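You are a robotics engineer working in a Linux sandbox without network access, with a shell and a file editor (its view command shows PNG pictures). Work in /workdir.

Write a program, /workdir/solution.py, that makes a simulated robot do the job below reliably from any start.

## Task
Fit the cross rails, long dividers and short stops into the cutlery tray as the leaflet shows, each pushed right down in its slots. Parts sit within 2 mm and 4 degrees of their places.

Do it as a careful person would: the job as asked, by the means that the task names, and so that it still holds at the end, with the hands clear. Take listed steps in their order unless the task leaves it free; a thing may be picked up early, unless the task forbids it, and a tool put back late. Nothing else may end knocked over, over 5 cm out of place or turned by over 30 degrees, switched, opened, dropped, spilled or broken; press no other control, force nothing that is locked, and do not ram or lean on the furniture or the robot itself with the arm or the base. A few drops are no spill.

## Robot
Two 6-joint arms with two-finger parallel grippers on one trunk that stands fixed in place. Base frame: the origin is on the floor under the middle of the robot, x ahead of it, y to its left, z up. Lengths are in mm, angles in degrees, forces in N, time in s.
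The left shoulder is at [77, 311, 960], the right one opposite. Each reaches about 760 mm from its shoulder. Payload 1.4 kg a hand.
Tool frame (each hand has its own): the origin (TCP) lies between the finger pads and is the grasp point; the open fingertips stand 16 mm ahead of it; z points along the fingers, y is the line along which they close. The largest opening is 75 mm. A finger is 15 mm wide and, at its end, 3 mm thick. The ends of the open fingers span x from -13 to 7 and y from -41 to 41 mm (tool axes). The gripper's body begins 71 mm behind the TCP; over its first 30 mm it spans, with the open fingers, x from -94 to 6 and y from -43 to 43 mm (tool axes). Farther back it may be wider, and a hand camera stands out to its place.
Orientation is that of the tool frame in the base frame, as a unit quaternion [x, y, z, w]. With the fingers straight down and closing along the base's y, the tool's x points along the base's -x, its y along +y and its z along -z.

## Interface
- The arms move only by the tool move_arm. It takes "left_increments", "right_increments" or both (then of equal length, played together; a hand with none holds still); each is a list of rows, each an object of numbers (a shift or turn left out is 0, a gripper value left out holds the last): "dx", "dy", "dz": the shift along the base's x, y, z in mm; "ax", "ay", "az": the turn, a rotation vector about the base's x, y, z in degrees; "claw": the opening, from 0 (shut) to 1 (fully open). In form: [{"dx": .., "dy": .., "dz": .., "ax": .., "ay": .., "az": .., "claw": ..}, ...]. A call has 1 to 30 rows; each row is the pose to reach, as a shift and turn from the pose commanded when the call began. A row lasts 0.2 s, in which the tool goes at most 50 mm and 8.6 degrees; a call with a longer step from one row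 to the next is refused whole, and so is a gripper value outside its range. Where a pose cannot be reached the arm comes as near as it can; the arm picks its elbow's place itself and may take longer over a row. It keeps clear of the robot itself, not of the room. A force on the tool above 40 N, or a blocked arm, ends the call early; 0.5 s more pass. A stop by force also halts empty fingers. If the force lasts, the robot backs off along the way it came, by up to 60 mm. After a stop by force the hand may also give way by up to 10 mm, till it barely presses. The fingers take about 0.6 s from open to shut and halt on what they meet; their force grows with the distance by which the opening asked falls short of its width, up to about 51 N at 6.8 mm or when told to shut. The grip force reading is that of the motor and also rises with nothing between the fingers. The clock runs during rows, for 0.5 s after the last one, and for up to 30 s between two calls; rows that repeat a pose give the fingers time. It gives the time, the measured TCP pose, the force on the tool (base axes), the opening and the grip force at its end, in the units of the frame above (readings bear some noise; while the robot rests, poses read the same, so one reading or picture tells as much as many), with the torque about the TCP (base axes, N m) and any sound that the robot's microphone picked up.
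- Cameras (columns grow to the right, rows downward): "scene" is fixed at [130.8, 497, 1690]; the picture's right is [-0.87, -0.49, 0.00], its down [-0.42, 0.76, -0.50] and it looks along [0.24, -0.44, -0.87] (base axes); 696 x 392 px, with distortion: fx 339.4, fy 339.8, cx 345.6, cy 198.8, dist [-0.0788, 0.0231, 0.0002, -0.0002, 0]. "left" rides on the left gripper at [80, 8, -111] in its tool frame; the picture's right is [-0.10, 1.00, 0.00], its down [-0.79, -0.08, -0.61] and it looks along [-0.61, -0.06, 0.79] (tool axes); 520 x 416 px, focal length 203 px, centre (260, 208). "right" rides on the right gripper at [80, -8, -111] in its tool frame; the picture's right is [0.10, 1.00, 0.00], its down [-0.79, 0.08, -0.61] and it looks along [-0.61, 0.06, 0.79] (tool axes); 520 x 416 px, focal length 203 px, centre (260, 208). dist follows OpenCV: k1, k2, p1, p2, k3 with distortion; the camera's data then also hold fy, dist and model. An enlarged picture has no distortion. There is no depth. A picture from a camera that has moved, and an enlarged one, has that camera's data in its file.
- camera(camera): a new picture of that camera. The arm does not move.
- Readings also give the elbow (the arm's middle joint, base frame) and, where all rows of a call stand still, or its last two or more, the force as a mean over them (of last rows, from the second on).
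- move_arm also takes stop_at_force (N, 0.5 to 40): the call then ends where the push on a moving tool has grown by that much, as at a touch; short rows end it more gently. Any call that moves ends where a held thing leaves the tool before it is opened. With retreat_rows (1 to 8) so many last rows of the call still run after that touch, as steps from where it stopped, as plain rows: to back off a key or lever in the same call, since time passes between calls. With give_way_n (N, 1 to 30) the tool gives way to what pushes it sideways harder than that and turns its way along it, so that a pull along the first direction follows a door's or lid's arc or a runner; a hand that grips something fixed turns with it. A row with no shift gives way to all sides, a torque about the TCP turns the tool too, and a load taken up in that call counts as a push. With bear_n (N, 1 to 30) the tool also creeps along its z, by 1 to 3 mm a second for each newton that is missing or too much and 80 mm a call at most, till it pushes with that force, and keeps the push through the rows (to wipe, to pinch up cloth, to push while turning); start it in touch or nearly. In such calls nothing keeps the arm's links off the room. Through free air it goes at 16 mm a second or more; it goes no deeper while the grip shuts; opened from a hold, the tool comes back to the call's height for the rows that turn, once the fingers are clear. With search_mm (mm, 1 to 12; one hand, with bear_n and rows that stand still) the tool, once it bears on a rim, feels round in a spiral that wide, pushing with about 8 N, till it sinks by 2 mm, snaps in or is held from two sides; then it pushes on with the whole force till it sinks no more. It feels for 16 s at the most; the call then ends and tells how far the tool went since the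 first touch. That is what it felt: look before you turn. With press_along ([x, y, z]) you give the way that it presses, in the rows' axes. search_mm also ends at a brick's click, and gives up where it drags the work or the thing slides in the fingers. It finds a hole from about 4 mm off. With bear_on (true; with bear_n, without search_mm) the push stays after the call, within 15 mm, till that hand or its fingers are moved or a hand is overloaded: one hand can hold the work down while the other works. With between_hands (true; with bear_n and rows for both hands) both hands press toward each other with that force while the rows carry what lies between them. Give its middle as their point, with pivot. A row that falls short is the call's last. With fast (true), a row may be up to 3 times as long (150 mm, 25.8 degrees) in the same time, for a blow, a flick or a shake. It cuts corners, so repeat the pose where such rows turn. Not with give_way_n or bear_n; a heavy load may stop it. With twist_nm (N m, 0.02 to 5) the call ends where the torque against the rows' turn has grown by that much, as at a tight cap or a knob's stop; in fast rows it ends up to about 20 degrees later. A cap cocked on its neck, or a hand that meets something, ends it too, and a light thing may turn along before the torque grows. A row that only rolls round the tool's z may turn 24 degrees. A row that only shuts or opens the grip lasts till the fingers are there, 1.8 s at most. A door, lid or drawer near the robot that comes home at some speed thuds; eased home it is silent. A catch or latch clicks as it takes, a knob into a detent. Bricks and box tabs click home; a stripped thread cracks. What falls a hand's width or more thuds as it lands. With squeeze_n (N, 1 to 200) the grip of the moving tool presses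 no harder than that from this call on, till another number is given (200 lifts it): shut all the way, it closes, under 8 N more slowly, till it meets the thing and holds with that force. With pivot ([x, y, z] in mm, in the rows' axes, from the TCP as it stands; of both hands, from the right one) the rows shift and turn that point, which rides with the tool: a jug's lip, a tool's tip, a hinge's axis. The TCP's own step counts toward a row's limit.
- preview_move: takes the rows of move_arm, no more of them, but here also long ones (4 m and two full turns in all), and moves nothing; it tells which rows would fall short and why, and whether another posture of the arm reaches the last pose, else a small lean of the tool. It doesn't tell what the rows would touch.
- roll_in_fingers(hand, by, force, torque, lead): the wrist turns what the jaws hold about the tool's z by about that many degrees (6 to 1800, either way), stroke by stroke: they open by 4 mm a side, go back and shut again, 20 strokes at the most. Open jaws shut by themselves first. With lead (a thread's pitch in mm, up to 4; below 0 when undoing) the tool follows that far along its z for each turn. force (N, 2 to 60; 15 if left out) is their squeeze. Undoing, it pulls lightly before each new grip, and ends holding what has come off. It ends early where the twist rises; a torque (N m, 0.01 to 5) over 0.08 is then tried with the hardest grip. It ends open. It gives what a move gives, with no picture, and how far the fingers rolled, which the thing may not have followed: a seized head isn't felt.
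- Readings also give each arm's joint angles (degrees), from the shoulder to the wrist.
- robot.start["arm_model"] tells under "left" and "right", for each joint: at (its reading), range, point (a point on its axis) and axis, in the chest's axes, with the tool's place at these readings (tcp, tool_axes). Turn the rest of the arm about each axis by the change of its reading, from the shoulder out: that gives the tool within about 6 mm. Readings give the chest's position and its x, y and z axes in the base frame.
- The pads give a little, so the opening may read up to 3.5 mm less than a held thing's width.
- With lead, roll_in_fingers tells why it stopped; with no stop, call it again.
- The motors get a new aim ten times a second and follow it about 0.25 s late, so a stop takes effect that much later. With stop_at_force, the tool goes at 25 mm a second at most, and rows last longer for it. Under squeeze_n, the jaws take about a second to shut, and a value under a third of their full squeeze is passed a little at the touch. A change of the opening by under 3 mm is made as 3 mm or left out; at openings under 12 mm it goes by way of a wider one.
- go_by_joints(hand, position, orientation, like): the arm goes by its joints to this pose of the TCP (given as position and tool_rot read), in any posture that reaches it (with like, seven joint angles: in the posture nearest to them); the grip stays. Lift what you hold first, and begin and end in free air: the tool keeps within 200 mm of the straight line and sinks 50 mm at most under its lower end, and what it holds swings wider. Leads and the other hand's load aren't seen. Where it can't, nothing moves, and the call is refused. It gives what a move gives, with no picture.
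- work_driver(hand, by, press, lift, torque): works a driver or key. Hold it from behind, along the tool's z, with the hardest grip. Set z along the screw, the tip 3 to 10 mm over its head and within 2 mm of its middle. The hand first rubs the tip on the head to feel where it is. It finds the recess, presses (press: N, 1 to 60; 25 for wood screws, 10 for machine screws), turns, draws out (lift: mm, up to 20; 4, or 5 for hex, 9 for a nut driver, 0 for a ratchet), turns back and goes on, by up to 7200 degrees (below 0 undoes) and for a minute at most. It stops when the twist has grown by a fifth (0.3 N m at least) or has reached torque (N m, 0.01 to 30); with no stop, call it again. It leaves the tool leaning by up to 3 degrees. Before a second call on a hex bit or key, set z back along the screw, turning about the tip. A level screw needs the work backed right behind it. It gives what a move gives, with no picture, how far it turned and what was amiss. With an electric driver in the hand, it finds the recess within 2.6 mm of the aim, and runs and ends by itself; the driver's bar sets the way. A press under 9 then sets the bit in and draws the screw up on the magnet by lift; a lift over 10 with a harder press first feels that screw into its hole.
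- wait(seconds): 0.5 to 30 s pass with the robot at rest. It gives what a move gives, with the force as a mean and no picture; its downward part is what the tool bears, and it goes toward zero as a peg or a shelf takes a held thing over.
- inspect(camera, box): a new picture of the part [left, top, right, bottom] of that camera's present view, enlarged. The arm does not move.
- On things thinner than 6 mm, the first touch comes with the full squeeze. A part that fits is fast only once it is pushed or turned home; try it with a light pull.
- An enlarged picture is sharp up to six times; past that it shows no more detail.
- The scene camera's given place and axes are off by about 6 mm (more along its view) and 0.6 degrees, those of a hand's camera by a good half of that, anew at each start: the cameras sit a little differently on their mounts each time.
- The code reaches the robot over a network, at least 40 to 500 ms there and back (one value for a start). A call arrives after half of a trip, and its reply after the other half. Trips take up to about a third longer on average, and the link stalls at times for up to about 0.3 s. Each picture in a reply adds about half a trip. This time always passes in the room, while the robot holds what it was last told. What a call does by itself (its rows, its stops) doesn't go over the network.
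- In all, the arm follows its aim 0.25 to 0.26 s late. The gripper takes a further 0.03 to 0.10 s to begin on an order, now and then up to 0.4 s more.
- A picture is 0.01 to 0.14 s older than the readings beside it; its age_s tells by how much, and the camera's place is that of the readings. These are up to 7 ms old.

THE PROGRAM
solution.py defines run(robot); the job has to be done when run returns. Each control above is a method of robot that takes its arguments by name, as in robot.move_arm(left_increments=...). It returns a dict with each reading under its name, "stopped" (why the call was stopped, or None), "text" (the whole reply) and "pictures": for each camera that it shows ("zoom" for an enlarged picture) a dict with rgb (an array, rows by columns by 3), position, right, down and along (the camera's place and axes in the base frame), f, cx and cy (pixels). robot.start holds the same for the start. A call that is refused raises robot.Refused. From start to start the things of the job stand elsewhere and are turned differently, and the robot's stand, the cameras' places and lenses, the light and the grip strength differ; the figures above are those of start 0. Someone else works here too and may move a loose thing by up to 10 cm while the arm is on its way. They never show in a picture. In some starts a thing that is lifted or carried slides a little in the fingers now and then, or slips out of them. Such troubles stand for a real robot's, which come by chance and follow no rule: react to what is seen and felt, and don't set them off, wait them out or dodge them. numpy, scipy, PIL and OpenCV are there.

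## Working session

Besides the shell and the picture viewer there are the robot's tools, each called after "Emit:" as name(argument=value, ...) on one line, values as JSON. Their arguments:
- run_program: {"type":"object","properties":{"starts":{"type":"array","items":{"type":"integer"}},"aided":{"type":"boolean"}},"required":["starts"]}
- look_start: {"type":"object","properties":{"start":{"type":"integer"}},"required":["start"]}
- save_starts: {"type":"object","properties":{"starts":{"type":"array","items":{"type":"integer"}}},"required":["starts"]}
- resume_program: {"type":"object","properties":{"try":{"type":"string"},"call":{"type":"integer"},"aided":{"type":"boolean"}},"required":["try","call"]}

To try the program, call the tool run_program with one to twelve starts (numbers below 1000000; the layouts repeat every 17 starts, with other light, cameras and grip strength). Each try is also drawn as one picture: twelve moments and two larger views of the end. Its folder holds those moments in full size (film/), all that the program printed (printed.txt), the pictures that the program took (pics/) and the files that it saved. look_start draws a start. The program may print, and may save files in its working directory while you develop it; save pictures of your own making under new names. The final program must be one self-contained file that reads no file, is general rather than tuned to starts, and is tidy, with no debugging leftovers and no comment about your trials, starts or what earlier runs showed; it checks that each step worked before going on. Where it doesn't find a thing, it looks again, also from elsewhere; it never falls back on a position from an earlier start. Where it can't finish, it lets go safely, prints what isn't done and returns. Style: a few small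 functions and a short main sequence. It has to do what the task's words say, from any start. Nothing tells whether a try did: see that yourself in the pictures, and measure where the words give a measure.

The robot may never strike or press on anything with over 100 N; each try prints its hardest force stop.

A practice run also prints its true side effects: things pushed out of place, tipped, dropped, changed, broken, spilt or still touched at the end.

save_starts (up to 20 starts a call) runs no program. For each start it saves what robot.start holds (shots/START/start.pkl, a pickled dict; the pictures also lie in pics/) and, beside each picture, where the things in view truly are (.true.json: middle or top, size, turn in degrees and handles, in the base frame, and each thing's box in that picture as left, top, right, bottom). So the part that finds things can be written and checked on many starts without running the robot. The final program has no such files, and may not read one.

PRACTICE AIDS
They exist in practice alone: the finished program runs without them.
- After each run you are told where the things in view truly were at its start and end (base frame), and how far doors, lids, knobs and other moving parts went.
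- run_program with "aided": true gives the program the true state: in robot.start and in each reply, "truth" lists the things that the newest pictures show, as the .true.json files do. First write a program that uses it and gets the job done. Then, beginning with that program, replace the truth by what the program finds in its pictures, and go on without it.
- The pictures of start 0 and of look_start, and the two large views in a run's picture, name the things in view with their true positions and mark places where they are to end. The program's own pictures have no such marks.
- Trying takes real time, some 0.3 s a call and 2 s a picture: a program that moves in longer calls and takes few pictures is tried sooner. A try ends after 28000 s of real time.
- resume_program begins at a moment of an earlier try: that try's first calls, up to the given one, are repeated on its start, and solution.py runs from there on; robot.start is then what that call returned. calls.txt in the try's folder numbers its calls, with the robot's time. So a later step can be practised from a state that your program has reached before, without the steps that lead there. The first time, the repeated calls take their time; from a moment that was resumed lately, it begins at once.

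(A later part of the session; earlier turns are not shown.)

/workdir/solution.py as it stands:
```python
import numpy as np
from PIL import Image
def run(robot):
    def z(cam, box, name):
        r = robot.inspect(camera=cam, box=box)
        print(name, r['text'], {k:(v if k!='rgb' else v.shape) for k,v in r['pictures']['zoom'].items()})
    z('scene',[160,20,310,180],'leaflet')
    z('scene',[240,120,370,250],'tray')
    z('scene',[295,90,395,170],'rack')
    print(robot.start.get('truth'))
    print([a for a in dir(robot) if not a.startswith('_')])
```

Emit:
run_program(starts=[0], aided=true)

```text
start 0: the program ran to its end; ended at 1 s after 3 calls; force stops 0; side effects: none; picture: runs/002_start0/film.png
truly, at the start (base frame, mm): cutlery tray middle [545.0, 35.0, 768.0], turned -90.0 degrees; cross rail middle [545.0, -120.0, 756.0], turned 0.0 degrees; cross rail middle [545.0, -160.0, 756.0], turned 0.0 degrees; long divider middle [545.0, -200.0, 770.0], turned -90.0 degrees; long divider middle [545.0, -240.0, 770.0], turned -90.0 degrees; long divider middle [545.0, -280.0, 770.0], turned -90.0 degrees; short stop middle [463.0, 207.0, 770.0], turned -90.0 degrees; short stop middle [518.0, 207.0, 770.0], turned -90.0 degrees; short stop middle [573.0, 207.0, 770.0], turned -90.0 degrees; short stop middle [628.0, 207.0, 770.0], turned -90.0 degrees; brown mailer front wall middle [408.0, 520.0, 741.0], turned to 0.0 degrees (shut 90.0, open 0.0); brown mailer right front ear middle [409.0, 410.0, 741.0], turned to -0.0 degrees (shut 90.0, open 0.0); brown mailer left front ear middle [409.0, 630.0, 741.0], turned to -0.0 degrees (shut 90.0, open 0.0); brown mailer middle [495.0, 520.0, 741.0], turned -90.0 degrees; brown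 mailer right outer wall middle [495.0, 401.0, 741.0], turned to -0.0 degrees (shut 90.0, open 0.0); brown mailer right wall top middle [495.0, 367.0, 741.0], turned to 0.0 degrees (shut 90.0, open 0.0)
truly, at the end (base frame, mm): cutlery tray middle [545.0, 35.0, 768.0], turned -90.0 degrees; cross rail middle [545.0, -120.0, 756.0], turned 0.0 degrees; cross rail middle [545.0, -160.0, 756.0], turned 0.0 degrees; long divider middle [545.0, -200.0, 770.0], turned -90.0 degrees; long divider middle [545.0, -240.0, 770.0], turned -90.0 degrees; long divider middle [545.0, -280.0, 770.0], turned -90.0 degrees; short stop middle [463.0, 207.0, 770.0], turned -90.0 degrees; short stop middle [518.0, 207.0, 770.0], turned -90.0 degrees; short stop middle [573.0, 207.0, 770.0], turned -90.0 degrees; short stop middle [628.0, 207.0, 770.0], turned -90.0 degrees; brown mailer front wall middle [408.0, 520.0, 741.0], turned to 0.0 degrees (shut 90.0, open 0.0); brown mailer right front ear middle [409.0, 410.0, 741.0], turned to -0.0 degrees (shut 90.0, open 0.0); brown mailer left front ear middle [409.0, 630.0, 741.0], turned to -0.0 degrees (shut 90.0, open 0.0); brown mailer middle [495.0, 520.0, 741.0], turned -90.0 degrees; brown mailer right outer wall middle [495.0, 401.0, 741.0], turned to -0.0 degrees (shut 90.0, open 0.0); brown mailer right wall top middle [495.0, 367.0, 741.0], turned to 0.0 degrees (shut 90.0, open 0.0)
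truly, parts that move: brown mailer front wall turns from 90 (shut) to 0 (open) degrees: 0 at the start, 0 to 0 on the way, 0 at the end; brown mailer right front ear turns from 90 (shut) to 0 (open) degrees: -0 at the start, -0 to -0 on the way, -0 at the end; brown mailer left front ear turns from 90 (shut) to 0 (open) degrees: -0 at the start, -0 to -0 on the way, -0 at the end; brown mailer right outer wall turns from 90 (shut) to 0 (open) degrees: -0 at the start, -0 to -0 on the way, -0 at the end; brown mailer right wall top turns from 90 (shut) to 0 (open) degrees: 0 at the start, 0 to 0 on the way, 0 at the end
], 'yaw': -90.0, 'tilt': 0, 'foot_top_z': [740.0, 796.0]}, {'name': 'cross rail', 'centre': [545.0, -120.0, 756.0], 'size': [207.0, 10.0, 22.0], 'yaw': 0.0, 'tilt': 0, 'foot_top_z': [745.0, 767.0]}, {'name': 'cross rail', 'centre': [545.0, -160.0, 756.0], 'size': [207.0, 10.0, 22.0], 'yaw': 0.0, 'tilt': 0, 'foot_top_z': [745.0, 767.0]}, {'name': 'long divider', 'centre': [545.0, -200.0, 770.0], 'size': [6.0, 287.0, 50.0], 'yaw': -90.0, 'tilt': 0, 'foot_top_z': [745.0, 795.0]}, {'name': 'long divider', 'centre': [545.0, -240.0, 770.0], 'size': [6.0, 287.0, 50.0], 'yaw': -90.0, 'tilt': 0, 'foot_top_z': [745.0, 795.0]}, {'name': 'long divider', 'centre': [545.0, -280.0, 770.0], 'size': [6.0, 287.0, 50.0], 'yaw': -90.0, 'tilt': 0, 'foot_top_z': [745.0, 795.0]}, {'name': 'short stop', 'centre': [463.0, 207.0, 770.0], 'size': [56.0, 6.0, 50.0], 'yaw': -90.0, 'tilt': 0, 'foot_top_z': [745.0, 795.0]}, {'name': 'short stop', 'centre': [518.0, 207.0, 770.0], 'size': [56.0, 6.0, 50.0], 'yaw': -90.0, 'tilt': 0, 'foot_top_z': [745.0, 795.0]}, {'name': 'short stop', 'centre': [573.0, 207.0, 770.0], 'size': [56.0, 6.0, 50.0], 'yaw': -90.0, 'tilt': 0, 'foot_top_z': [745.0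, 795.0]}, {'name': 'short stop', 'centre': [628.0, 207.0, 770.0], 'size': [56.0, 6.0, 50.0], 'yaw': -90.0, 'tilt': 0, 'foot_top_z': [745.0, 795.0]}, {'name': 'brown mailer front wall', 'centre': [408.0, 520.0, 741.0], 'moves': 'turns', 'axis': [0.0, 1.0, 0.0], 'pivot': [439.0, 520.0, 741.0], 'now': 0.0, 'shut_open': [90.0, 0.0]}, {'name': 'brown mailer right front ear', 'centre': [409.0, 410.0, 741.0], 'handles': [[413.0, 391.0, 741.0]], 'moves': 'turns', 'axis': [-1.0, 0.0, 0.0], 'pivot': [407.0, 435.0, 741.0], 'now': -0.0, 'shut_open': [90.0, 0.0]}, {'name': 'brown mailer left front ear', 'centre': [409.0, 630.0, 741.0], 'handles': [[413.0, 649.0, 741.0]], 'moves': 'turns', 'axis': [1.0, 0.0, 0.0], 'pivot': [407.0, 605.0, 741.0], 'now': -0.0, 'shut_open': [90.0, 0.0]}, {'name': 'brown mailer', 'centre': [495.0, 520.0, 741.0], 'size': [176.0, 113.0, 3.0], 'yaw': -90.0, 'tilt': 0, 'foot_top_z': [740.0, 743.0]}, {'name': 'brown mailer right outer wall', 'centre': [495.0, 401.0, 741.0], 'moves': 'turns', 'axis': [-1.0, 0.0, 0.0], 'pivot': [495.0, 432.0, 741.0], 'now': -0.0, 'shut_open': [90.0, 0.0]}, {'name': 'brown mailer right wall top', 'centre': [495.0, 367.0, 741.0], 'moves': 'turns', 'axis': [-1.0, 0.0, 0.0], 'pivot': [495.0, 371.0, 741.0], 'now': 0.0, 'shut_open': [90.0, 0.0]}]
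['Refused', 'start']
```

Emit:
look_start(start=13)

```text
time: 0.0
left_position: [296.6, 259.3, 1004.0]
left_tool_rot: [0.0, 1.0, -0.002, -0.001]
left_wrist_force: [0.7, 1.1, -0.4]
left_moment: [0.0, -0.02, -0.01]
left_gripper_width: 75.0
left_grasp_force: 0.1
left_joint angles: [8.2, 2.7, 0.0, 96.4, 80.9, 89.8, 8.2]
left_elbow: [92.1, 295.2, 1223.9]
right_position: [303.6, -387.7, 967.7]
right_tool_rot: [0.001, 1.0, -0.006, -0.004]
right_wrist_force: [0.7, 0.1, 0.4]
right_moment: [-0.01, 0.03, -0.01]
right_gripper_width: 75.0
right_grasp_force: 0.1
right_joint angles: [-16.6, 6.4, 0.0, 100.7, 73.1, 90.7, -16.4]
right_elbow: [107.9, -314.0, 1222.0]
chest position: [-0.2, -0.0, 960.1]
chest axes: [[1.0, 0.0004, 0.0], [-0.0004, 1.0, 0.0], [0.0, 0.0, 1.0]]
pictures: runs/003_start13/pics/000_scene.png, runs/003_start13/pics/000_right.png, runs/003_start13/pics/000_left.png
```

```bash
cd /workdir; ls -R runs/002_start0; head -c 3000 runs/002_start0/printed.txt; cat runs/002_start0/calls.txt
```

```text
runs/002_start0:
calls.txt
film
film.png
pics
printed.txt
solution.py

runs/002_start0/film:
00_0s.png
01_0s.png
02_0s.png
03_0s.png
04_0s.png
05_0s.png
06_1s.png
07_1s.png
08_1s.png
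09_1s.png
10_1s.png
11_1s.png

runs/002_start0/pics:
000_left.json
000_left.png
000_right.json
000_right.png
000_scene.json
000_scene.png
001_zoom.json
001_zoom.png
002_zoom.json
002_zoom.png
003_zoom.json
003_zoom.png
leaflet 2.33 times; it has an f, cx and cy of its own {'position': array([ 130.8,  497. , 1690. ]), 'right': array([-0.8722, -0.4891,  0.    ]), 'down': array([-0.4235,  0.7552, -0.5003]), 'along': array([ 0.2447, -0.4363, -0.8659]), 'f': 790.0, 'cx': 614.4, 'cy': 433.1, 'age_s': 0.064, 'rgb': (390, 696, 3)}
tray 2.97 times; it has an f, cx and cy of its own {'position': array([ 130.8,  497. , 1690. ]), 'right': array([-0.8722, -0.4891,  0.    ]), 'down': array([-0.4235,  0.7552, -0.5003]), 'along': array([ 0.2447, -0.4363, -0.8659]), 'f': 1007.4, 'cx': 470.1, 'cy': 236.3, 'age_s': 0.091, 'rgb': (390, 696, 3)}
rack 4.81 times; it has an f, cx and cy of its own {'position': array([ 130.8,  497. , 1690. ]), 'right': array([-0.8722, -0.4891,  0.    ]), 'down': array([-0.4235,  0.7552, -0.5003]), 'along': array([ 0.2447, -0.4363, -0.8659]), 'f': 1633.0, 'cx': 350.6, 'cy': 527.8, 'age_s': 0.062, 'rgb': (390, 696, 3)}
[{'name': 'cutlery tray', 'centre': [545.0, 35.0, 768.0], 'size': [220.0, 300.0, 56.0], 'yaw': -90.0, 'tilt': 0, 'foot_top_z': [740.0, 796.0]}, {'name': 'cross rail', 'centre': [545.0, -120.0, 756.0], 'size': [207.0, 10.0, 22.0], 'yaw': 0.0, 'tilt': 0, 'foot_top_z': [745.0, 767.0]}, {'name': 'cross rail', 'centre': [545.0, -160.0, 756.0], 'size': [207.0, 10.0, 22.0], 'yaw': 0.0, 'tilt': 0, 'foot_top_z': [745.0, 767.0]}, {'name': 'long divider', 'centre': [545.0, -200.0, 770.0], 'size': [6.0, 287.0, 50.0], 'yaw': -90.0, 'tilt': 0, 'foot_top_z': [745.0, 795.0]}, {'name': 'long divider', 'centre': [545.0, -240.0, 770.0], 'size': [6.0, 287.0, 50.0], 'yaw':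 -90.0, 'tilt': 0, 'foot_top_z': [745.0, 795.0]}, {'name': 'long divider', 'centre': [545.0, -280.0, 770.0], 'size': [6.0, 287.0, 50.0], 'yaw': -90.0, 'tilt': 0, 'foot_top_z': [745.0, 795.0]}, {'name': 'short stop', 'centre': [463.0, 207.0, 770.0], 'size': [56.0, 6.0, 50.0], 'yaw': -90.0, 'tilt': 0, 'foot_top_z': [745.0, 795.0]}, {'name': 'short stop', 'centre': [518.0, 207.0, 770.0], 'size': [56.0, 6.0, 50.0], 'yaw': -90.0, 'tilt': 0, 'foot_top_z': [745.0, 795.0]}, {'name': 'short stop', 'centre': [573.0, 207.0, 770.0], 'size': [56.0, 6.0, 50.0], 'yaw': -90.0, 'tilt': 0, 'foot_top_z': [745.0, 795.0]}, {'name': 'short stop', 'centre': [628.0, 207.0, 770.0], 'size': [56.0, 6.0, 50.0], 'yaw': -90.0, 'tilt': 0, 'foot_top_z': [745.0, 795.0]}, {'name': 'brown mailer front wall', 'centre': [408.0, 520.0, 741.0], 'moves': 'turns', 'axis': [0.0, 1.0, 0.0], 'pivot': [439.0, 520.0, 741.0], 'now': 0.0, 'shut_open': [90.0, 0.0]}, {'name': 'brown mailer right front ear', 'centre': [409.0, 410.0, 741.0], 'handles': [[413.0, 391.0, 741.0]], 'moves': 'turns', 'axis': [-1.0, 0.0, 0.0], 'pivot': [407.0, 435.0, 741.0], 'now': -0.0, 'shut_open': [90.0, 0.0]}, {'name': 'brown mailer left front ear', 'centre': [409.0, 630.0, 741.0], 'handles': [[413.0, 649.0, 741.0]], 'moves': 'turns', 'axis': [1.0, 0.0, 0.0], 'pivot': [407.0, 605.0, 741.0], 'now': -0.0, 'shut_open': [90.0, 0.0]}, {'name': 'brown mailer', 'centre1 0.1 s inspect
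2 0.2 s inspect
3 0.4 s inspect
```

View /workdir/runs/002_start0/film.png

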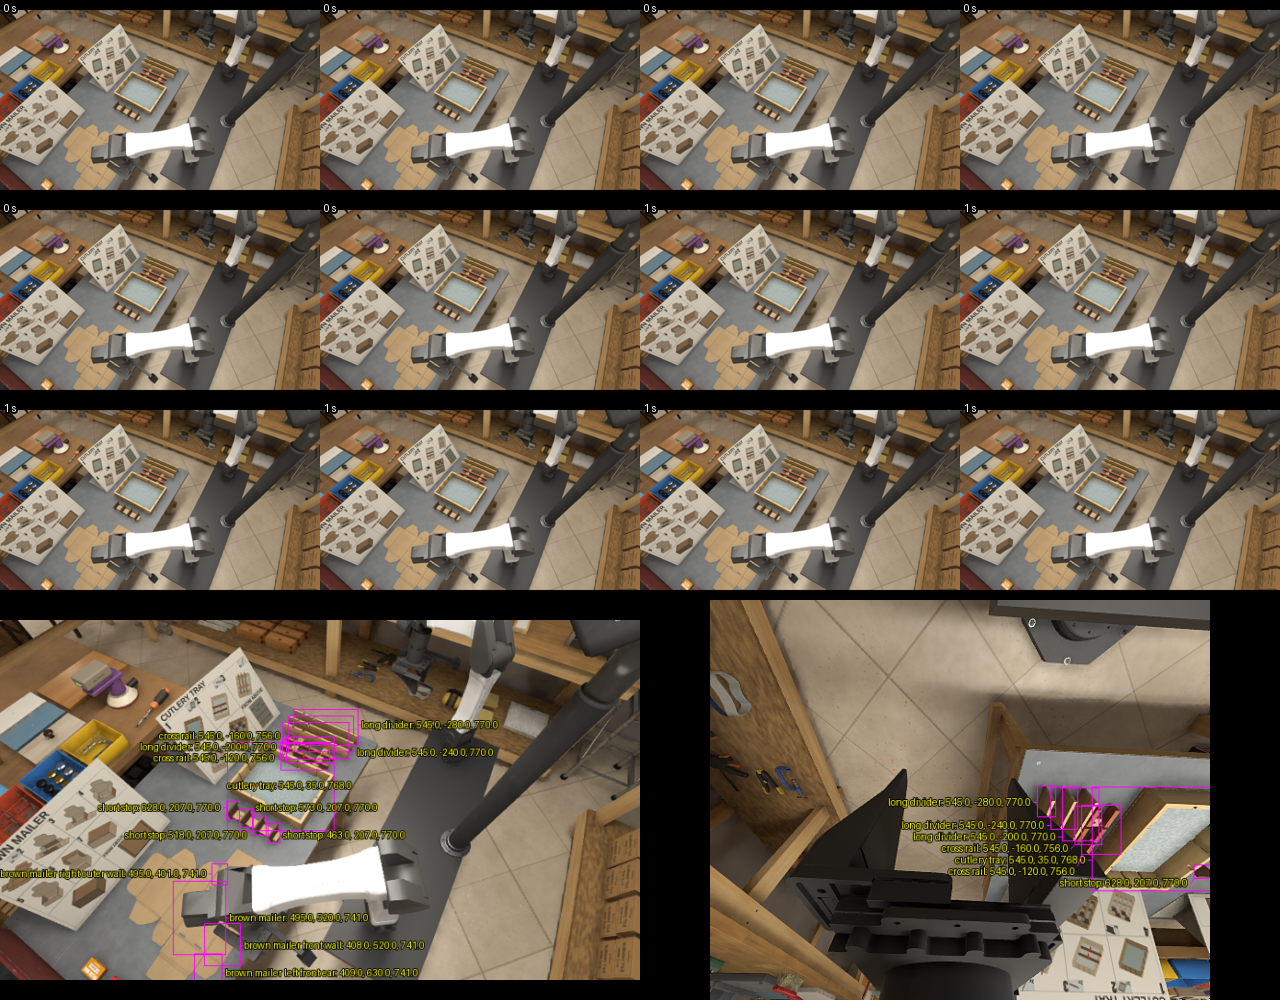

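```bash
cd /workdir; mkdir -p dev; cat > dev/base.py <<'EOF'
import numpy as np
from scipy.spatial.transform import Rotation as Rot
from PIL import Image
DOWN = Rot.from_quat([0,1,0,0])
class Arm:
    def __init__(s, robot, side):
        s.robot=robot; s.side=side; s.r=robot.start
        s.p=np.array(s.r[side+'_position']); s.R=Rot.from_quat(s.r[side+'_tool_rot'])
    def pose(s):
        return np.array(s.r[s.side+'_position']), Rot.from_quat(s.r[s.side+'_tool_rot'])
    def go(s,p,R=None,claw=None,step=40,ang=8,hold=0,**kw):
        R=s.R if R is None else R
        p=np.array(p,float)
        while True:
            d=p-s.p; a=(R*s.R.inv()).as_rotvec(degrees=True)
            n=max(1,int(np.ceil(max(np.linalg.norm(d)/step,np.linalg.norm(a)/ang))))
            m=min(n,30-hold)
            rows=[]
            for i in list(range(1,m+1))+[m]*hold:
                row=dict(zip(['dx','dy','dz','ax','ay','az'],map(float,np.r_[d,a]*i/n)))
                if claw is not None: row['claw']=claw
                rows.append(row)
            s.r=s.robot.move_arm(**{s.side+'_increments':rows},**kw)
            s.p=s.p+d*m/n; s.R=Rot.from_rotvec(a*m/n,degrees=True)*s.R
            if m==n or s.r['stopped']: break
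        q,Q=s.pose()
        print(s.side,'cmd',s.p.round(1),'err',(q-s.p).round(1),(Q*s.R.inv()).as_rotvec(degrees=True).round(2),'F',s.r[s.side+'_wrist_force'],'w',s.r[s.side+'_gripper_width'],s.r['stopped'],list(s.r.get('pictures',{})))
        return s.r
def rz(a): return Rot.from_euler('z',a,degrees=True)
def ry(a): return Rot.from_euler('y',a,degrees=True)
def rx(a): return Rot.from_euler('x',a,degrees=True)
EOF
cat dev/base.py > solution.py; cat >> solution.py <<'EOF'
def run(robot):
    R=Arm(robot,'right'); L=Arm(robot,'left')
    r=R.go([450,-200,900],DOWN)
    print(r['text'])
    robot.inspect(camera='right',box=[130,30,390,238])
    r=R.go([545,-200,900],DOWN)
    robot.inspect(camera='right',box=[130,30,390,238])
    r=R.go([545,35,950],DOWN)
    robot.inspect(camera='right',box=[130,30,390,238])
    r=R.go([560,35,1000],ry(15)*DOWN)
    r=R.go([500,-100,950],ry(-35)*DOWN)
    r=R.go([560,35,1050],ry(-50)*DOWN)
    robot.inspect(camera='right',box=[130,0,390,208])
    r=R.go([500,-300,950],DOWN)
    r=L.go([600,207,900],DOWN)
    robot.inspect(camera='left',box=[130,30,390,238])
EOF
```

```text
(no output)
```

Emit:
run_program(starts=[0])

```text
start 0: the program ran to its end; ended at 14 s after 13 calls; force stops 0; side effects: none; picture: runs/004_start0/film.png
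truly, at the start (base frame, mm): cutlery tray middle [545.0, 35.0, 768.0], turned -90.0 degrees; cross rail middle [545.0, -120.0, 756.0], turned 0.0 degrees; cross rail middle [545.0, -160.0, 756.0], turned 0.0 degrees; long divider middle [545.0, -200.0, 770.0], turned -90.0 degrees; long divider middle [545.0, -240.0, 770.0], turned -90.0 degrees; long divider middle [545.0, -280.0, 770.0], turned -90.0 degrees; short stop middle [463.0, 207.0, 770.0], turned -90.0 degrees; short stop middle [518.0, 207.0, 770.0], turned -90.0 degrees; short stop middle [573.0, 207.0, 770.0], turned -90.0 degrees; short stop middle [628.0, 207.0, 770.0], turned -90.0 degrees; brown mailer front wall middle [408.0, 520.0, 741.0], turned to 0.0 degrees (shut 90.0, open 0.0); brown mailer right front ear middle [409.0, 410.0, 741.0], turned to -0.0 degrees (shut 90.0, open 0.0); brown mailer left front ear middle [409.0, 630.0, 741.0], turned to -0.0 degrees (shut 90.0, open 0.0); brown mailer middle [495.0, 520.0, 741.0], turned -90.0 degrees; brown mailer right outer wall middle [495.0, 401.0, 741.0], turned to -0.0 degrees (shut 90.0, open 0.0); brown mailer right wall top middle [495.0, 367.0, 741.0], turned to 0.0 degrees (shut 90.0, open 0.0)
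truly, at the end (base frame, mm): cutlery tray middle [545.0, 35.0, 768.0], turned -90.0 degrees; cross rail middle [545.0, -120.0, 756.0], turned 0.0 degrees; cross rail middle [545.0, -160.0, 756.0], turned 0.0 degrees; long divider middle [545.0, -200.0, 770.0], turned -90.0 degrees; long divider middle [545.0, -240.0, 770.0], turned -90.0 degrees; long divider middle [545.0, -280.0, 770.0], turned -90.0 degrees; short stop middle [463.0, 207.0, 770.0], turned -90.0 degrees; short stop middle [518.0, 207.0, 770.0], turned -90.0 degrees; short stop middle [573.0, 207.0, 770.0], turned -90.0 degrees; short stop middle [628.0, 207.0, 770.0], turned -90.0 degrees; brown mailer right inner wall middle [495.0, 334.0, 741.0], turned to 0.0 degrees (shut 90.0, open 0.0); brown mailer right wall top middle [495.0, 367.0, 741.0], turned to 0.0 degrees (shut 90.0, open 0.0); brown mailer right outer wall middle [495.0, 401.0, 741.0], turned to -0.0 degrees (shut 90.0, open 0.0); brown mailer right back ear middle [581.0, 410.0, 741.0], turned to 0.0 degrees (shut 90.0, open 0.0); brown mailer right front ear middle [409.0, 410.0, 741.0], turned to -0.0 degrees (shut 90.0, open 0.0); brown mailer right lid wing middle [668.0, 420.0, 741.0], turned to 0.0 degrees (shut 90.0, open 0.0)
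truly, parts that move: brown mailer front wall turns from 90 (shut) to 0 (open) degrees: 0 at the start, 0 to 0 on the way, 0 at the end; brown mailer right front ear turns from 90 (shut) to 0 (open) degrees: -0 at the start, -0 to -0 on the way, -0 at the end; brown mailer left front ear turns from 90 (shut) to 0 (open) degrees: -0 at the start, -0 to -0 on the way, -0 at the end; brown mailer right outer wall turns from 90 (shut) to 0 (open) degrees: -0 at the start, -0 to -0 on the way, -0 at the end; brown mailer right wall top turns from 90 (shut) to 0 (open) degrees: 0 at the start, 0 to 0 on the way, 0 at the end; brown mailer right inner wall turns from 90 (shut) to 0 (open) degrees: 0 at the start, 0 to 0 on the way, 0 at the end; brown mailer right back ear turns from 90 (shut) to 0 (open) degrees: 0 at the start, 0 to 0 on the way, 0 at the end; brown mailer right lid wing turns from 90 (shut) to 0 (open) degrees: 0 at the start, 0 to 0 on the way, 0 at the end
right cmd [ 450. -200.  900.] err [-0.6  0.7 -0.7] [ 0.23 -0.34 -0.  ] F [-3.9, -1.4, -1.1] w 74.9 None []
time: 2.4
left_position: [258.3, 467.4, 995.6]
left_tool_rot: [-0.002, 1.0, 0.005, 0.001]
left_wrist_force: [0.2, -0.4, 0.1]
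left_moment: [0.01, 0.02, 0.0]
left_gripper_width: 74.9
left_grasp_force: 0.0
left_joint angles: [-34.4, 4.5, 0.0, 96.3, 78.8, 90.5, -34.2]
left_elbow: [94.1, 323.0, 1223.1]
right_position: [449.4, -199.3, 899.3]
right_tool_rot: [0.0, 1.0, 0.002, 0.003]
right_wrist_force: [-3.9, -1.4, -1.1]
right_moment: [0.0, -0.03, 0.03]
right_gripper_width: 74.9
right_grasp_force: 0.1
right_joint angles: [13.0, 40.6, 0.0, 67.8, 71.2, 89.9, 13.0]
right_elbow: [246.9, -256.8, 1159.9]
right joints allow a turn about the tool's z of: [100.0, -130.0]
chest position: [0.0, 0.0, 960.0]
chest axes: [[1.0, 0.0, 0.0], [0.0, 1.0, 0.0], [0.0, 0.0, 1.0]]
right cmd [ 545. -200.  900.] err [-40.9   1.4   0.5] [ 0.23 -0.23 -0.11] F [-5.5, -0.7, -1.5] w 74.9 None []
right cmd [545.  35. 950.] err [ -42.1 -225.9  -51.9] [ 0.23 -0.11 -0.23] F [-1.8, -0.8, -0.4] w 74.9 None []
right cmd [ 560.   35. 1000.] err [ -57.9 -226.  -102.4] [  0.2  -15.    -0.26] F [2.4, 0.2, 1.5] w 74.9 None []
right cmd [ 500. -100.  950.] err [ -56.2 -223.4 -101.1] [  0.1  -14.8   -0.33] F [1.6, 0.0, 0.1] w 74.9 None []
right cmd [ 560.   35. 1050.] err [ -59.5 -225.6  -99.3] [  0.11 -15.25   0.31] F [-3.1, -1.7, -0.8] w 74.9 None []
right cmd [ 500. -300.  950.] err [ -57.3 -221.4  -97.3] [  0.   -15.63  -0.11] F [-2.7, 2.6, -0.4] w 74.9 None []
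left cmd [600. 207. 900.] err [-102.2   78.9   35. ] [-0.11 -1.38  0.11] F [0.2, -0.2, 1.4] w 74.9 None []
```

```bash
cd /workdir; ls runs/004_start0/pics; cat runs/004_start0/calls.txt
```

```text
000_left.json
000_left.png
000_right.json
000_right.png
000_scene.json
000_scene.png
002_zoom.json
002_zoom.png
004_zoom.json
004_zoom.png
006_zoom.json
006_zoom.png
011_zoom.json
011_zoom.png
015_zoom.json
015_zoom.png
1 2.4 s move_arm
2 2.5 s inspect
3 3.6 s move_arm
4 3.7 s inspect
5 4.5 s move_arm
6 4.7 s inspect
7 5.5 s move_arm
8 7.5 s move_arm
9 9.2 s move_arm
10 9.3 s inspect
11 11.7 s move_arm
12 14.1 s move_arm
13 14.2 s inspect
```

```bash
cd /workdir; cat > dev/mont.py <<'EOF'
import sys, cv2, numpy as np
def mont(files, out, cols=2, scale=1.0):
    ims=[cv2.imread(f) if isinstance(f,str) else f for f in files]
    ims=[cv2.resize(i,None,fx=scale,fy=scale,interpolation=cv2.INTER_CUBIC if scale>1 else cv2.INTER_AREA) if scale!=1 else i for i in ims]
    h=max(i.shape[0] for i in ims); w=max(i.shape[1] for i in ims)
    rows=(len(ims)+cols-1)//cols
    M=np.zeros((rows*h,cols*w,3),np.uint8)
    for k,i in enumerate(ims):
        M[k//cols*h:k//cols*h+i.shape[0],k%cols*w:k%cols*w+i.shape[1]]=i
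    cv2.imwrite(out,M)
if __name__=='__main__':
    mont(sys.argv[4:],sys.argv[1],int(sys.argv[2]),float(sys.argv[3]))
EOF
python3 dev/mont.py /tmp/a.png 3 1 runs/004_start0/pics/*zoom.png runs/002_start0/pics/001_zoom.png
```

```text
(no output)
```

View /tmp/a.png

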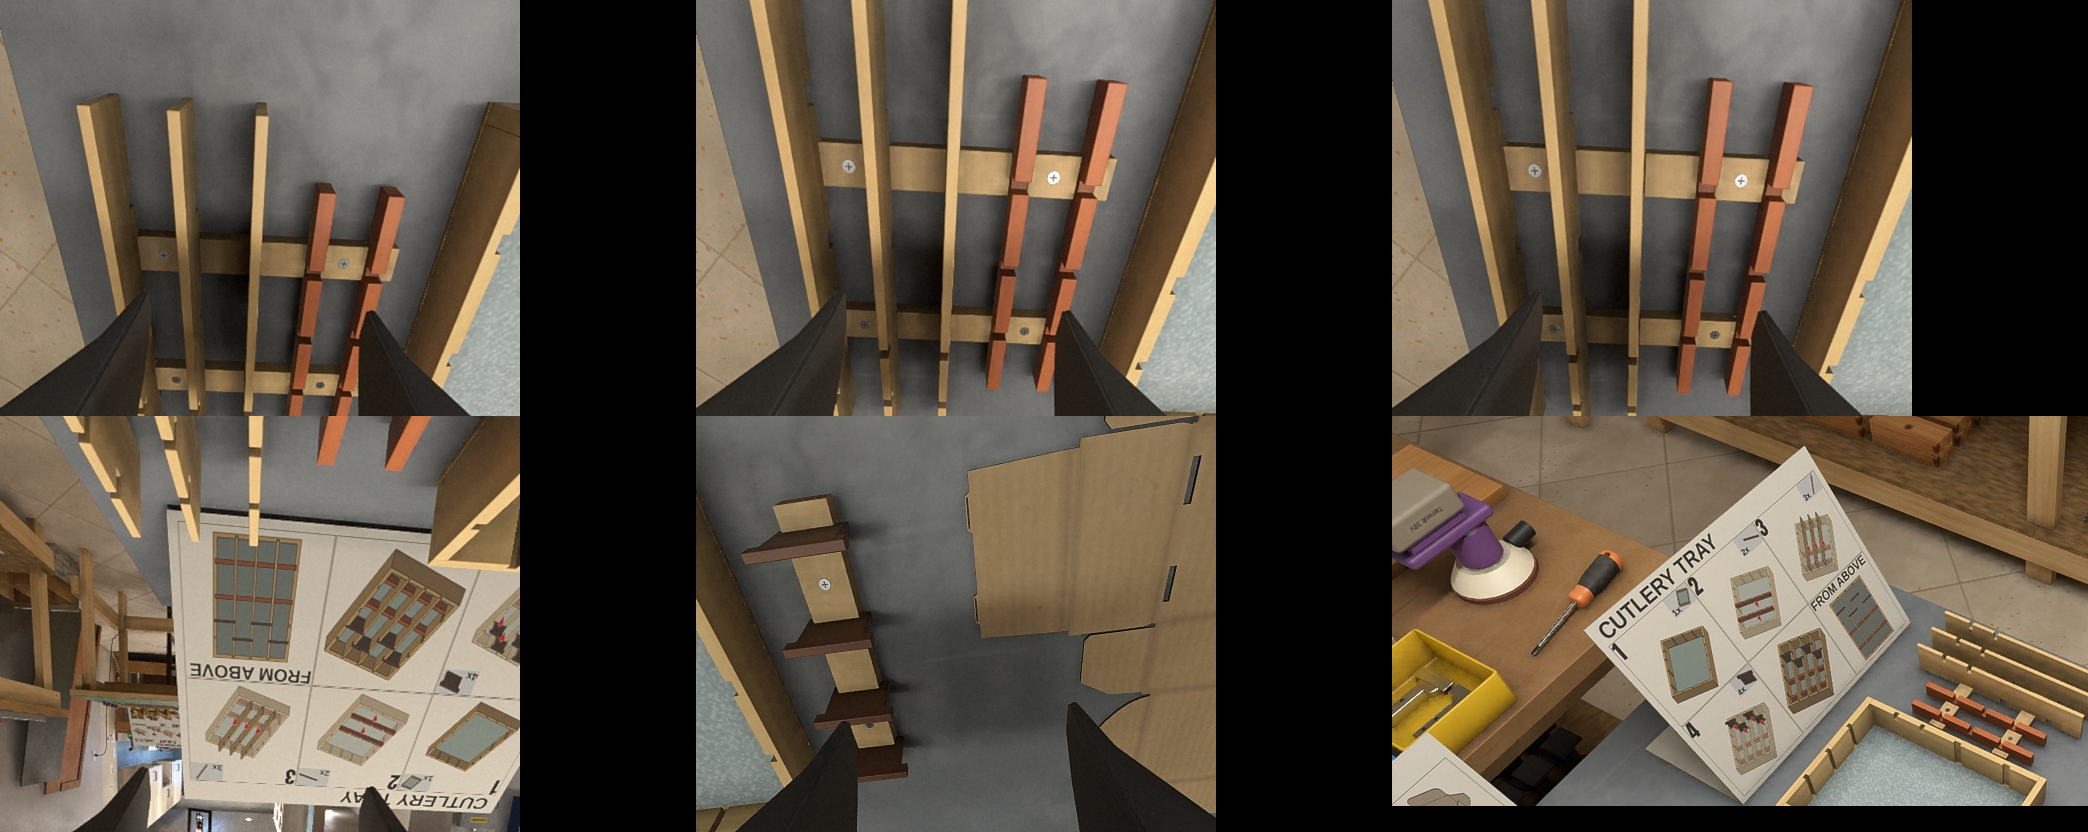

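```bash
cd /workdir; cat > dev/kin.py <<'EOF'
import numpy as np, pickle
from scipy.spatial.transform import Rotation as Rot
from scipy.optimize import least_squares
J=[0,1,3,4,5,6]
def rodr(ax,a):
    K=np.array([[0,-ax[2],ax[1]],[ax[2],0,-ax[0]],[-ax[1],ax[0],0]])
    return np.eye(3)+np.sin(a)*K+(1-np.cos(a))*K@K
class Chain:
    def __init__(s,start,side):
        m=start['arm_model'][side]
        s.at=np.array(m['at'])[J]; s.rng=np.array(m['range'])[J]
        s.pt=np.array(m['point'])[J]+start['chest position']; s.ax=np.array(m['axis'])[J]
        s.ax/=np.linalg.norm(s.ax,axis=1)[:,None]
        s.tcp=np.array(m['tcp'])+start['chest position']; s.R=np.array(m['tool_axes']).T
    def fk(s,q,full=False):
        R=np.eye(3); t=np.zeros(3); pts=[];axs=[]
        for p,a,d in zip(s.pt,s.ax,np.radians(q-s.at)):
            pts.append(R@p+t); axs.append(R@a)
            Q=rodr(a,d); t=t+R@(p-Q@p); R=R@Q
        if full: return R@s.tcp+t,R@s.R,np.array(pts),np.array(axs)
        return R@s.tcp+t,R@s.R
    def ik(s,p,R,q=None):
        q=s.at.copy() if q is None else q.copy()
        for it in range(60):
            P,Q,pts,axs=s.fk(q,True)
            e=np.r_[p-P,200*Rot.from_matrix(R@Q.T).as_rotvec()]
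            if np.linalg.norm(e)<0.05: break
            Jm=np.vstack([np.cross(axs,P-pts).T,200*axs.T])
            dq=np.degrees(Jm.T@np.linalg.solve(Jm@Jm.T+100*np.eye(6),e))
            dq*=min(1,20/np.abs(dq).max())
            q=np.clip(q+dq,s.rng[:,0],s.rng[:,1])
        return q,np.linalg.norm(e)
def rz(a): return Rot.from_euler('z',a,degrees=True).as_matrix()
def ry(a): return Rot.from_euler('y',a,degrees=True).as_matrix()
def rx(a): return Rot.from_euler('x',a,degrees=True).as_matrix()
DOWN=np.diag([-1.,1,-1])
def tool(head,lean): return rz(head)@ry(-lean)@DOWN
if __name__=='__main__':
    np.set_printoptions(precision=1,suppress=True,linewidth=200)
    st=pickle.load(open('shots/0/start.pkl','rb'))
    C={s:Chain(st,s) for s in('left','right')}
    print(C['right'].ik(np.array([449.4,-199.3,899.3]),Rot.from_quat([0,1,.002,.003]).as_matrix()))
    def show(name,side,p,head):
        out=[]
        for lean in (0,10,20,30,40,50):
            q,e=C[side].ik(np.array(p,float),tool(head,lean))
            out.append('%d:%s'%(lean,'--' if e>1 else 'el%.0f w%.0f,%.0f,%.0f'%(q[2],q[3],q[4],q[5])))
        print(name,side,p,head,' | '.join(out))
    for z in (780,860):
      for tx,ty in ((545,35),(445,35),(345,-165)):
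        show('rail pick','right',(tx,ty-155,z),0)
        show('div pick','right',(tx,ty-315,z),0)
        show('div place','right',(tx,ty+52,z),0)
        show('rail place','right',(tx,ty,z),90)
        show('rail place','right',(tx-80,ty,z),90)
        show('stop pick','left',(tx+83,ty+172,z),-90)
        show('stop place','left',(tx+90,ty-78,z),-90)
        show('stop place','left',(tx+90,ty+78,z),-90)
        show('stop place','right',(tx+90,ty-78,z),90)
        print()
EOF
python3 dev/kin.py
```

```text
(array([13. , 40.6, 67.8, 71.2, 89.9, 13. ]), np.float64(0.03064127765121563))
rail pick right (545, -120, 780) 0 0:-- | 10:el40 w61,93,20 | 20:el66 w38,97,20 | 30:el84 w19,101,20 | 40:el97 w1,105,19 | 50:el108 w-18,109,17
div pick right (545, -280, 780) 0 0:el27 w76,90,2 | 10:el62 w49,90,2 | 20:el81 w30,91,2 | 30:el97 w11,91,2 | 40:el110 w-8,92,2 | 50:el120 w-27,92,2
div place right (545, 87, 780) 0 0:-- | 10:-- | 20:-- | 30:-- | 40:el34 w39,116,36 | 50:el57 w16,123,33
rail place right (545, 35, 780) 90 0:-- | 10:-- | 20:-- | 30:-- | 40:el37 w48,56,-55 | 50:el53 w32,46,-53
rail place right (465, 35, 780) 90 0:-- | 10:el31 w68,82,-49 | 20:el55 w50,74,-50 | 30:el69 w37,66,-50 | 40:el80 w24,57,-50 | 50:el88 w10,49,-48
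stop pick left (628, 207, 780) -90 0:-- | 10:-- | 20:-- | 30:-- | 40:-- | 50:--
stop place left (635, -43, 780) -90 0:-- | 10:-- | 20:-- | 30:-- | 40:-- | 50:--
stop place left (635, 113, 780) -90 0:-- | 10:-- | 20:-- | 30:-- | 40:-- | 50:--
stop place right (635, -43, 780) 90 0:-- | 10:-- | 20:-- | 30:-- | 40:-- | 50:--

rail pick right (445, -120, 780) 0 0:el73 w54,90,23 | 10:el88 w38,94,24 | 20:el101 w23,99,25 | 30:el113 w7,104,25 | 40:el123 w-9,109,24 | 50:el132 w-28,114,22
div pick right (445, -280, 780) 0 0:el87 w47,90,3 | 10:el101 w31,91,3 | 20:el114 w15,91,3 | 30:el126 w-2,92,3 | 40:el137 w-20,92,3 | 50:el146 w-40,93,3
div place right (445, 87, 780) 0 0:-- | 10:-- | 20:el42 w55,104,45 | 30:el62 w38,112,45 | 40:el75 w22,120,44 | 50:el85 w7,128,41
rail place right (445, 35, 780) 90 0:-- | 10:el46 w60,83,-47 | 20:el64 w45,75,-49 | 30:el76 w32,66,-49 | 40:el86 w20,58,-48 | 50:el95 w6,49,-46
rail place right (365, 35, 780) 90 0:el63 w59,90,-39 | 10:el77 w45,83,-41 | 20:el89 w31,76,-42 | 30:el100 w19,69,-42 | 40:el109 w5,61,-42 | 50:el116 w-9,53,-40
stop pick left (528, 207, 780) -90 0:el62 w59,90,-74 | 10:el67 w55,80,-77 | 20:el70 w52,70,-80 | 30:el72 w50,60,-83 | 40:el73 w50,50,-87 | 50:el72 w52,40,-91
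stop place left (535, -43, 780) -90 0:-- | 10:-- | 20:-- | 30:-- | 40:el43 w44,56,-53 | 50:el57 w28,47,-51
stop place left (535, 113, 780) -90 0:el29 w75,90,-64 | 10:el47 w63,81,-67 | 20:el57 w55,71,-69 | 30:el64 w48,61,-71 | 40:el69 w43,51,-73 | 50:el73 w38,41,-74
stop place right (535, -43, 780) 90 0:-- | 10:-- | 20:el38 w62,72,-62 | 30:el53 w50,63,-63 | 40:el63 w40,53,-63 | 50:el70 w31,43,-63

rail pick right (345, -320, 780) 0 0:el118 w33,90,-3 | 10:el129 w20,89,-4 | 20:el140 w6,89,-4 | 30:el150 w-10,88,-4 | 40:el160 w-29,87,-4 | 50:el169 w-53,85,-4
div pick right (345, -480, 780) 0 0:el105 w39,90,-29 | 10:el116 w26,85,-31 | 20:el126 w14,79,-32 | 30:el135 w1,73,-33 | 40:el143 w-14,65,-33 | 50:el150 w-31,58,-32
div place right (345, -113, 780) 0 0:el104 w39,90,30 | 10:el115 w27,95,32 | 20:el125 w15,101,33 | 30:el134 w1,108,34 | 40:el142 w-13,115,34 | 50:el149 w-30,123,33
rail place right (345, -165, 780) 90 0:el117 w34,90,-58 | 10:el122 w28,81,-62 | 20:el127 w23,72,-66 | 30:el130 w19,62,-70 | 40:el133 w15,51,-74 | 50:el134 w13,41,-79
rail place right (265, -165, 780) 90 0:el134 w28,90,-49 | 10:el140 w21,82,-53 | 20:el145 w15,73,-58 | 30:el149 w9,63,-63 | 40:el152 w5,52,-69 | 50:el154 w2,41,-75
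stop pick left (428, 7, 780) -90 0:el55 w62,90,-48 | 10:el70 w49,82,-50 | 20:el81 w38,74,-51 | 30:el90 w27,65,-52 | 40:el98 w16,57,-52 | 50:el105 w4,47,-51
stop place left (435, -243, 780) -90 0:-- | 10:-- | 20:-- | 30:-- | 40:-- | 50:el29 w28,60,-28
stop place left (435, -87, 780) -90 0:-- | 10:-- | 20:el48 w52,76,-43 | 30:el66 w35,68,-44 | 40:el79 w20,60,-42 | 50:el89 w5,53,-40
stop place right (435, -243, 780) 90 0:el101 w41,90,-75 | 10:el104 w38,80,-79 | 20:el105 w37,70,-83 | 30:el106 w37,60,-88 | 40:el105 w39,50,-93 | 50:el103 w43,40,-100

rail pick right (545, -120, 860) 0 0:-- | 10:-- | 20:el57 w53,97,20 | 30:el77 w33,101,20 | 40:el92 w15,105,19 | 50:el104 w-3,109,17
div pick right (545, -280, 860) 0 0:-- | 10:el51 w64,90,2 | 20:el74 w44,91,2 | 30:el90 w26,91,2 | 40:el105 w8,92,2 | 50:el117 w-11,92,2
div place right (545, 87, 860) 0 0:-- | 10:-- | 20:-- | 30:-- | 40:-- | 50:el51 w28,123,33
rail place right (545, 35, 860) 90 0:-- | 10:-- | 20:-- | 30:-- | 40:-- | 50:el46 w45,46,-53
rail place right (465, 35, 860) 90 0:-- | 10:-- | 20:el42 w66,74,-50 | 30:el60 w51,66,-50 | 40:el73 w37,57,-50 | 50:el84 w24,49,-48
stop pick left (628, 207, 860) -90 0:-- | 10:-- | 20:-- | 30:-- | 40:-- | 50:--
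stop place left (635, -43, 860) -90 0:-- | 10:-- | 20:-- | 30:-- | 40:-- | 50:--
stop place left (635, 113, 860) -90 0:-- | 10:-- | 20:-- | 30:-- | 40:-- | 50:--
stop place right (635, -43, 860) 90 0:-- | 10:-- | 20:-- | 30:-- | 40:-- | 50:--

rail pick right (445, -120, 860) 0 0:el64 w68,90,23 | 10:el80 w52,94,24 | 20:el94 w38,99,25 | 30:el106 w23,104,25 | 40:el118 w8,109,24 | 50:el128 w-9,114,22
div pick right (445, -280, 860) 0 0:el80 w61,90,3 | 10:el94 w46,91,3 | 20:el107 w32,91,3 | 30:el119 w16,92,3 | 40:el131 w0,92,3 | 50:el141 w-17,93,3
div place right (445, 87, 860) 0 0:-- | 10:-- | 20:el14 w78,104,45 | 30:el52 w52,112,45 | 40:el68 w36,120,44 | 50:el81 w20,128,41
rail place right (445, 35, 860) 90 0:-- | 10:el28 w78,83,-47 | 20:el54 w60,75,-49 | 30:el69 w46,66,-49 | 40:el80 w33,58,-48 | 50:el90 w20,49,-46
rail place right (365, 35, 860) 90 0:el53 w73,90,-39 | 10:el69 w59,83,-41 | 20:el82 w46,76,-42 | 30:el93 w34,69,-42 | 40:el103 w21,61,-42 | 50:el112 w7,53,-40
stop pick left (528, 207, 860) -90 0:el52 w74,90,-74 | 10:el57 w69,80,-77 | 20:el61 w66,70,-80 | 30:el64 w65,60,-83 | 40:el66 w64,50,-87 | 50:el66 w65,40,-91
stop place left (535, -43, 860) -90 0:-- | 10:-- | 20:-- | 30:-- | 40:el26 w61,56,-53 | 50:el50 w41,47,-51
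stop place left (535, 113, 860) -90 0:-- | 10:el29 w81,81,-67 | 20:el45 w70,71,-69 | 30:el54 w63,61,-71 | 40:el62 w56,51,-73 | 50:el67 w51,41,-74
stop place right (535, -43, 860) 90 0:-- | 10:-- | 20:-- | 30:el40 w65,63,-63 | 40:el54 w54,53,-63 | 50:el64 w43,43,-63

rail pick right (345, -320, 860) 0 0:el111 w50,90,-3 | 10:el122 w39,89,-4 | 20:el132 w27,89,-4 | 30:el142 w15,88,-4 | 40:el152 w1,87,-4 | 50:el162 w-14,85,-4
div pick right (345, -480, 860) 0 0:el98 w54,90,-29 | 10:el109 w43,85,-31 | 20:el118 w32,79,-32 | 30:el128 w21,73,-33 | 40:el136 w8,65,-33 | 50:el145 w-6,58,-32
div place right (345, -113, 860) 0 0:el97 w55,90,30 | 10:el107 w44,95,32 | 20:el117 w33,101,33 | 30:el126 w21,108,34 | 40:el135 w9,115,34 | 50:el144 w-5,123,33
rail place right (345, -165, 860) 90 0:el110 w51,90,-58 | 10:el114 w46,81,-62 | 20:el119 w41,72,-66 | 30:el123 w38,62,-70 | 40:el126 w35,51,-74 | 50:el128 w33,41,-79
rail place right (265, -165, 860) 90 0:el126 w47,90,-49 | 10:el131 w42,82,-53 | 20:el136 w38,73,-58 | 30:el140 w34,63,-63 | 40:el144 w31,52,-69 | 50:el147 w28,41,-75
stop pick left (428, 7, 860) -90 0:el43 w77,90,-48 | 10:el61 w64,82,-50 | 20:el73 w52,74,-51 | 30:el84 w41,65,-52 | 40:el93 w31,57,-52 | 50:el101 w19,47,-51
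stop place left (435, -243, 860) -90 0:-- | 10:-- | 20:-- | 30:-- | 40:-- | 50:--
stop place left (435, -87, 860) -90 0:-- | 10:-- | 20:el32 w69,76,-43 | 30:el57 w49,68,-44 | 40:el72 w33,60,-42 | 50:el84 w18,53,-40
stop place right (435, -243, 860) 90 0:el94 w56,90,-75 | 10:el96 w54,80,-79 | 20:el98 w53,70,-83 | 30:el99 w53,60,-88 | 40:el99 w55,50,-93 | 50:el98 w58,40,-100
```

```bash
cd /workdir; cat > dev/base.py <<'EOF'
import numpy as np
from scipy.spatial.transform import Rotation as Rot
def rz(a): return Rot.from_euler('z',a,degrees=True).as_matrix()
def ry(a): return Rot.from_euler('y',a,degrees=True).as_matrix()
def rx(a): return Rot.from_euler('x',a,degrees=True).as_matrix()
DOWN=np.diag([-1.,1,-1])
def tool(head,lean): return rz(head)@ry(-lean)@DOWN
def rv(R): return Rot.from_matrix(R).as_rotvec(degrees=True)
class Arm:
    def __init__(s, robot, side):
        s.robot=robot; s.side=side; s.r=robot.start
    def pose(s):
        return np.array(s.r[s.side+'_position']), Rot.from_quat(s.r[s.side+'_tool_rot']).as_matrix()
    def go(s,p,R=None,claw=None,step=40,ang=8,hold=0,**kw):
        p=np.array(p,float)
        if R is None: R=s.pose()[1]
        while True:
            q,Q=s.pose()
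            d=p-q; a=rv(R@Q.T)
            n=max(1,int(np.ceil(max(np.linalg.norm(d)/step,np.linalg.norm(a)/ang))))
            m=min(n,30-hold)
            rows=[]
            for i in list(range(1,m+1))+[m]*hold:
                row=dict(zip(['dx','dy','dz','ax','ay','az'],map(float,np.r_[d,a]*i/n)))
                if claw is not None: row['claw']=claw
                rows.append(row)
            s.r=s.robot.move_arm(**{s.side+'_increments':rows},**kw)
            if m==n or s.r['stopped']: break
        q,Q=s.pose()
        print(s.side,'cmd',p.round(1),'err',(q-p).round(1),rv(Q@R.T).round(2),'F',s.r[s.side+'_wrist_force'],'w',s.r[s.side+'_gripper_width'],s.r['stopped'])
        extra=[l for l in s.r['text'].split('\n') if not l.startswith(('left','right','time','chest'))]
        if extra: print(extra)
        return s.r
def project(pic,P):
    d=np.asarray(P,float)-pic['position']
    z=d@pic['along']
    return np.stack([pic['cx']+pic['f']*(d@pic['right'])/z,pic['cy']+pic.get('fy',pic['f'])*(d@pic['down'])/z],-1)
def zoom(robot,cam,pic,P,k):
    u,v=project(pic,P); h,w=pic['rgb'].shape[:2]
    return robot.inspect(camera=cam,box=[int(u-w/k/2),int(v-h/k/2),int(u+w/k/2),int(v+h/k/2)])['pictures']['zoom']
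EOF
cat dev/base.py > solution.py; cat >> solution.py <<'EOF'
def run(robot):
    R=Arm(robot,'right'); L=Arm(robot,'left')
    R.go([250,-450,1000],DOWN); L.go([250,450,1000],DOWN)
    s=robot.camera(camera='scene')['pictures']['scene']
    for P,k in [((445,35,770),3),((520,120,780),6),((370,120,780),6),((445,207,770),6),((500,-280,770),6),((390,-280,770),6),((445,-140,760),5),((700,35,850),3)]:
        zoom(robot,'scene',s,P,k)
    R.go([400,35,930],tool(0,0))
    p=robot.camera(camera='right')['pictures']['right']
    for P,k in [((320,35,790),2.5),((400,-60,790),2.5),((400,130,790),2.5),((590,35,780),5)]:
        zoom(robot,'right',p,P,k)
    R.go([440,-100,1000],tool(20,35))
    p=robot.camera(camera='right')['pictures']['right']
    R.go([500,-50,1000],tool(10,50))
    p=robot.camera(camera='right')['pictures']['right']
    for P,k in [((660,-50,800),4),((660,35,800),4),((660,120,800),4)]:
        zoom(robot,'right',p,P,k)
EOF
```

```text
(no output)
```

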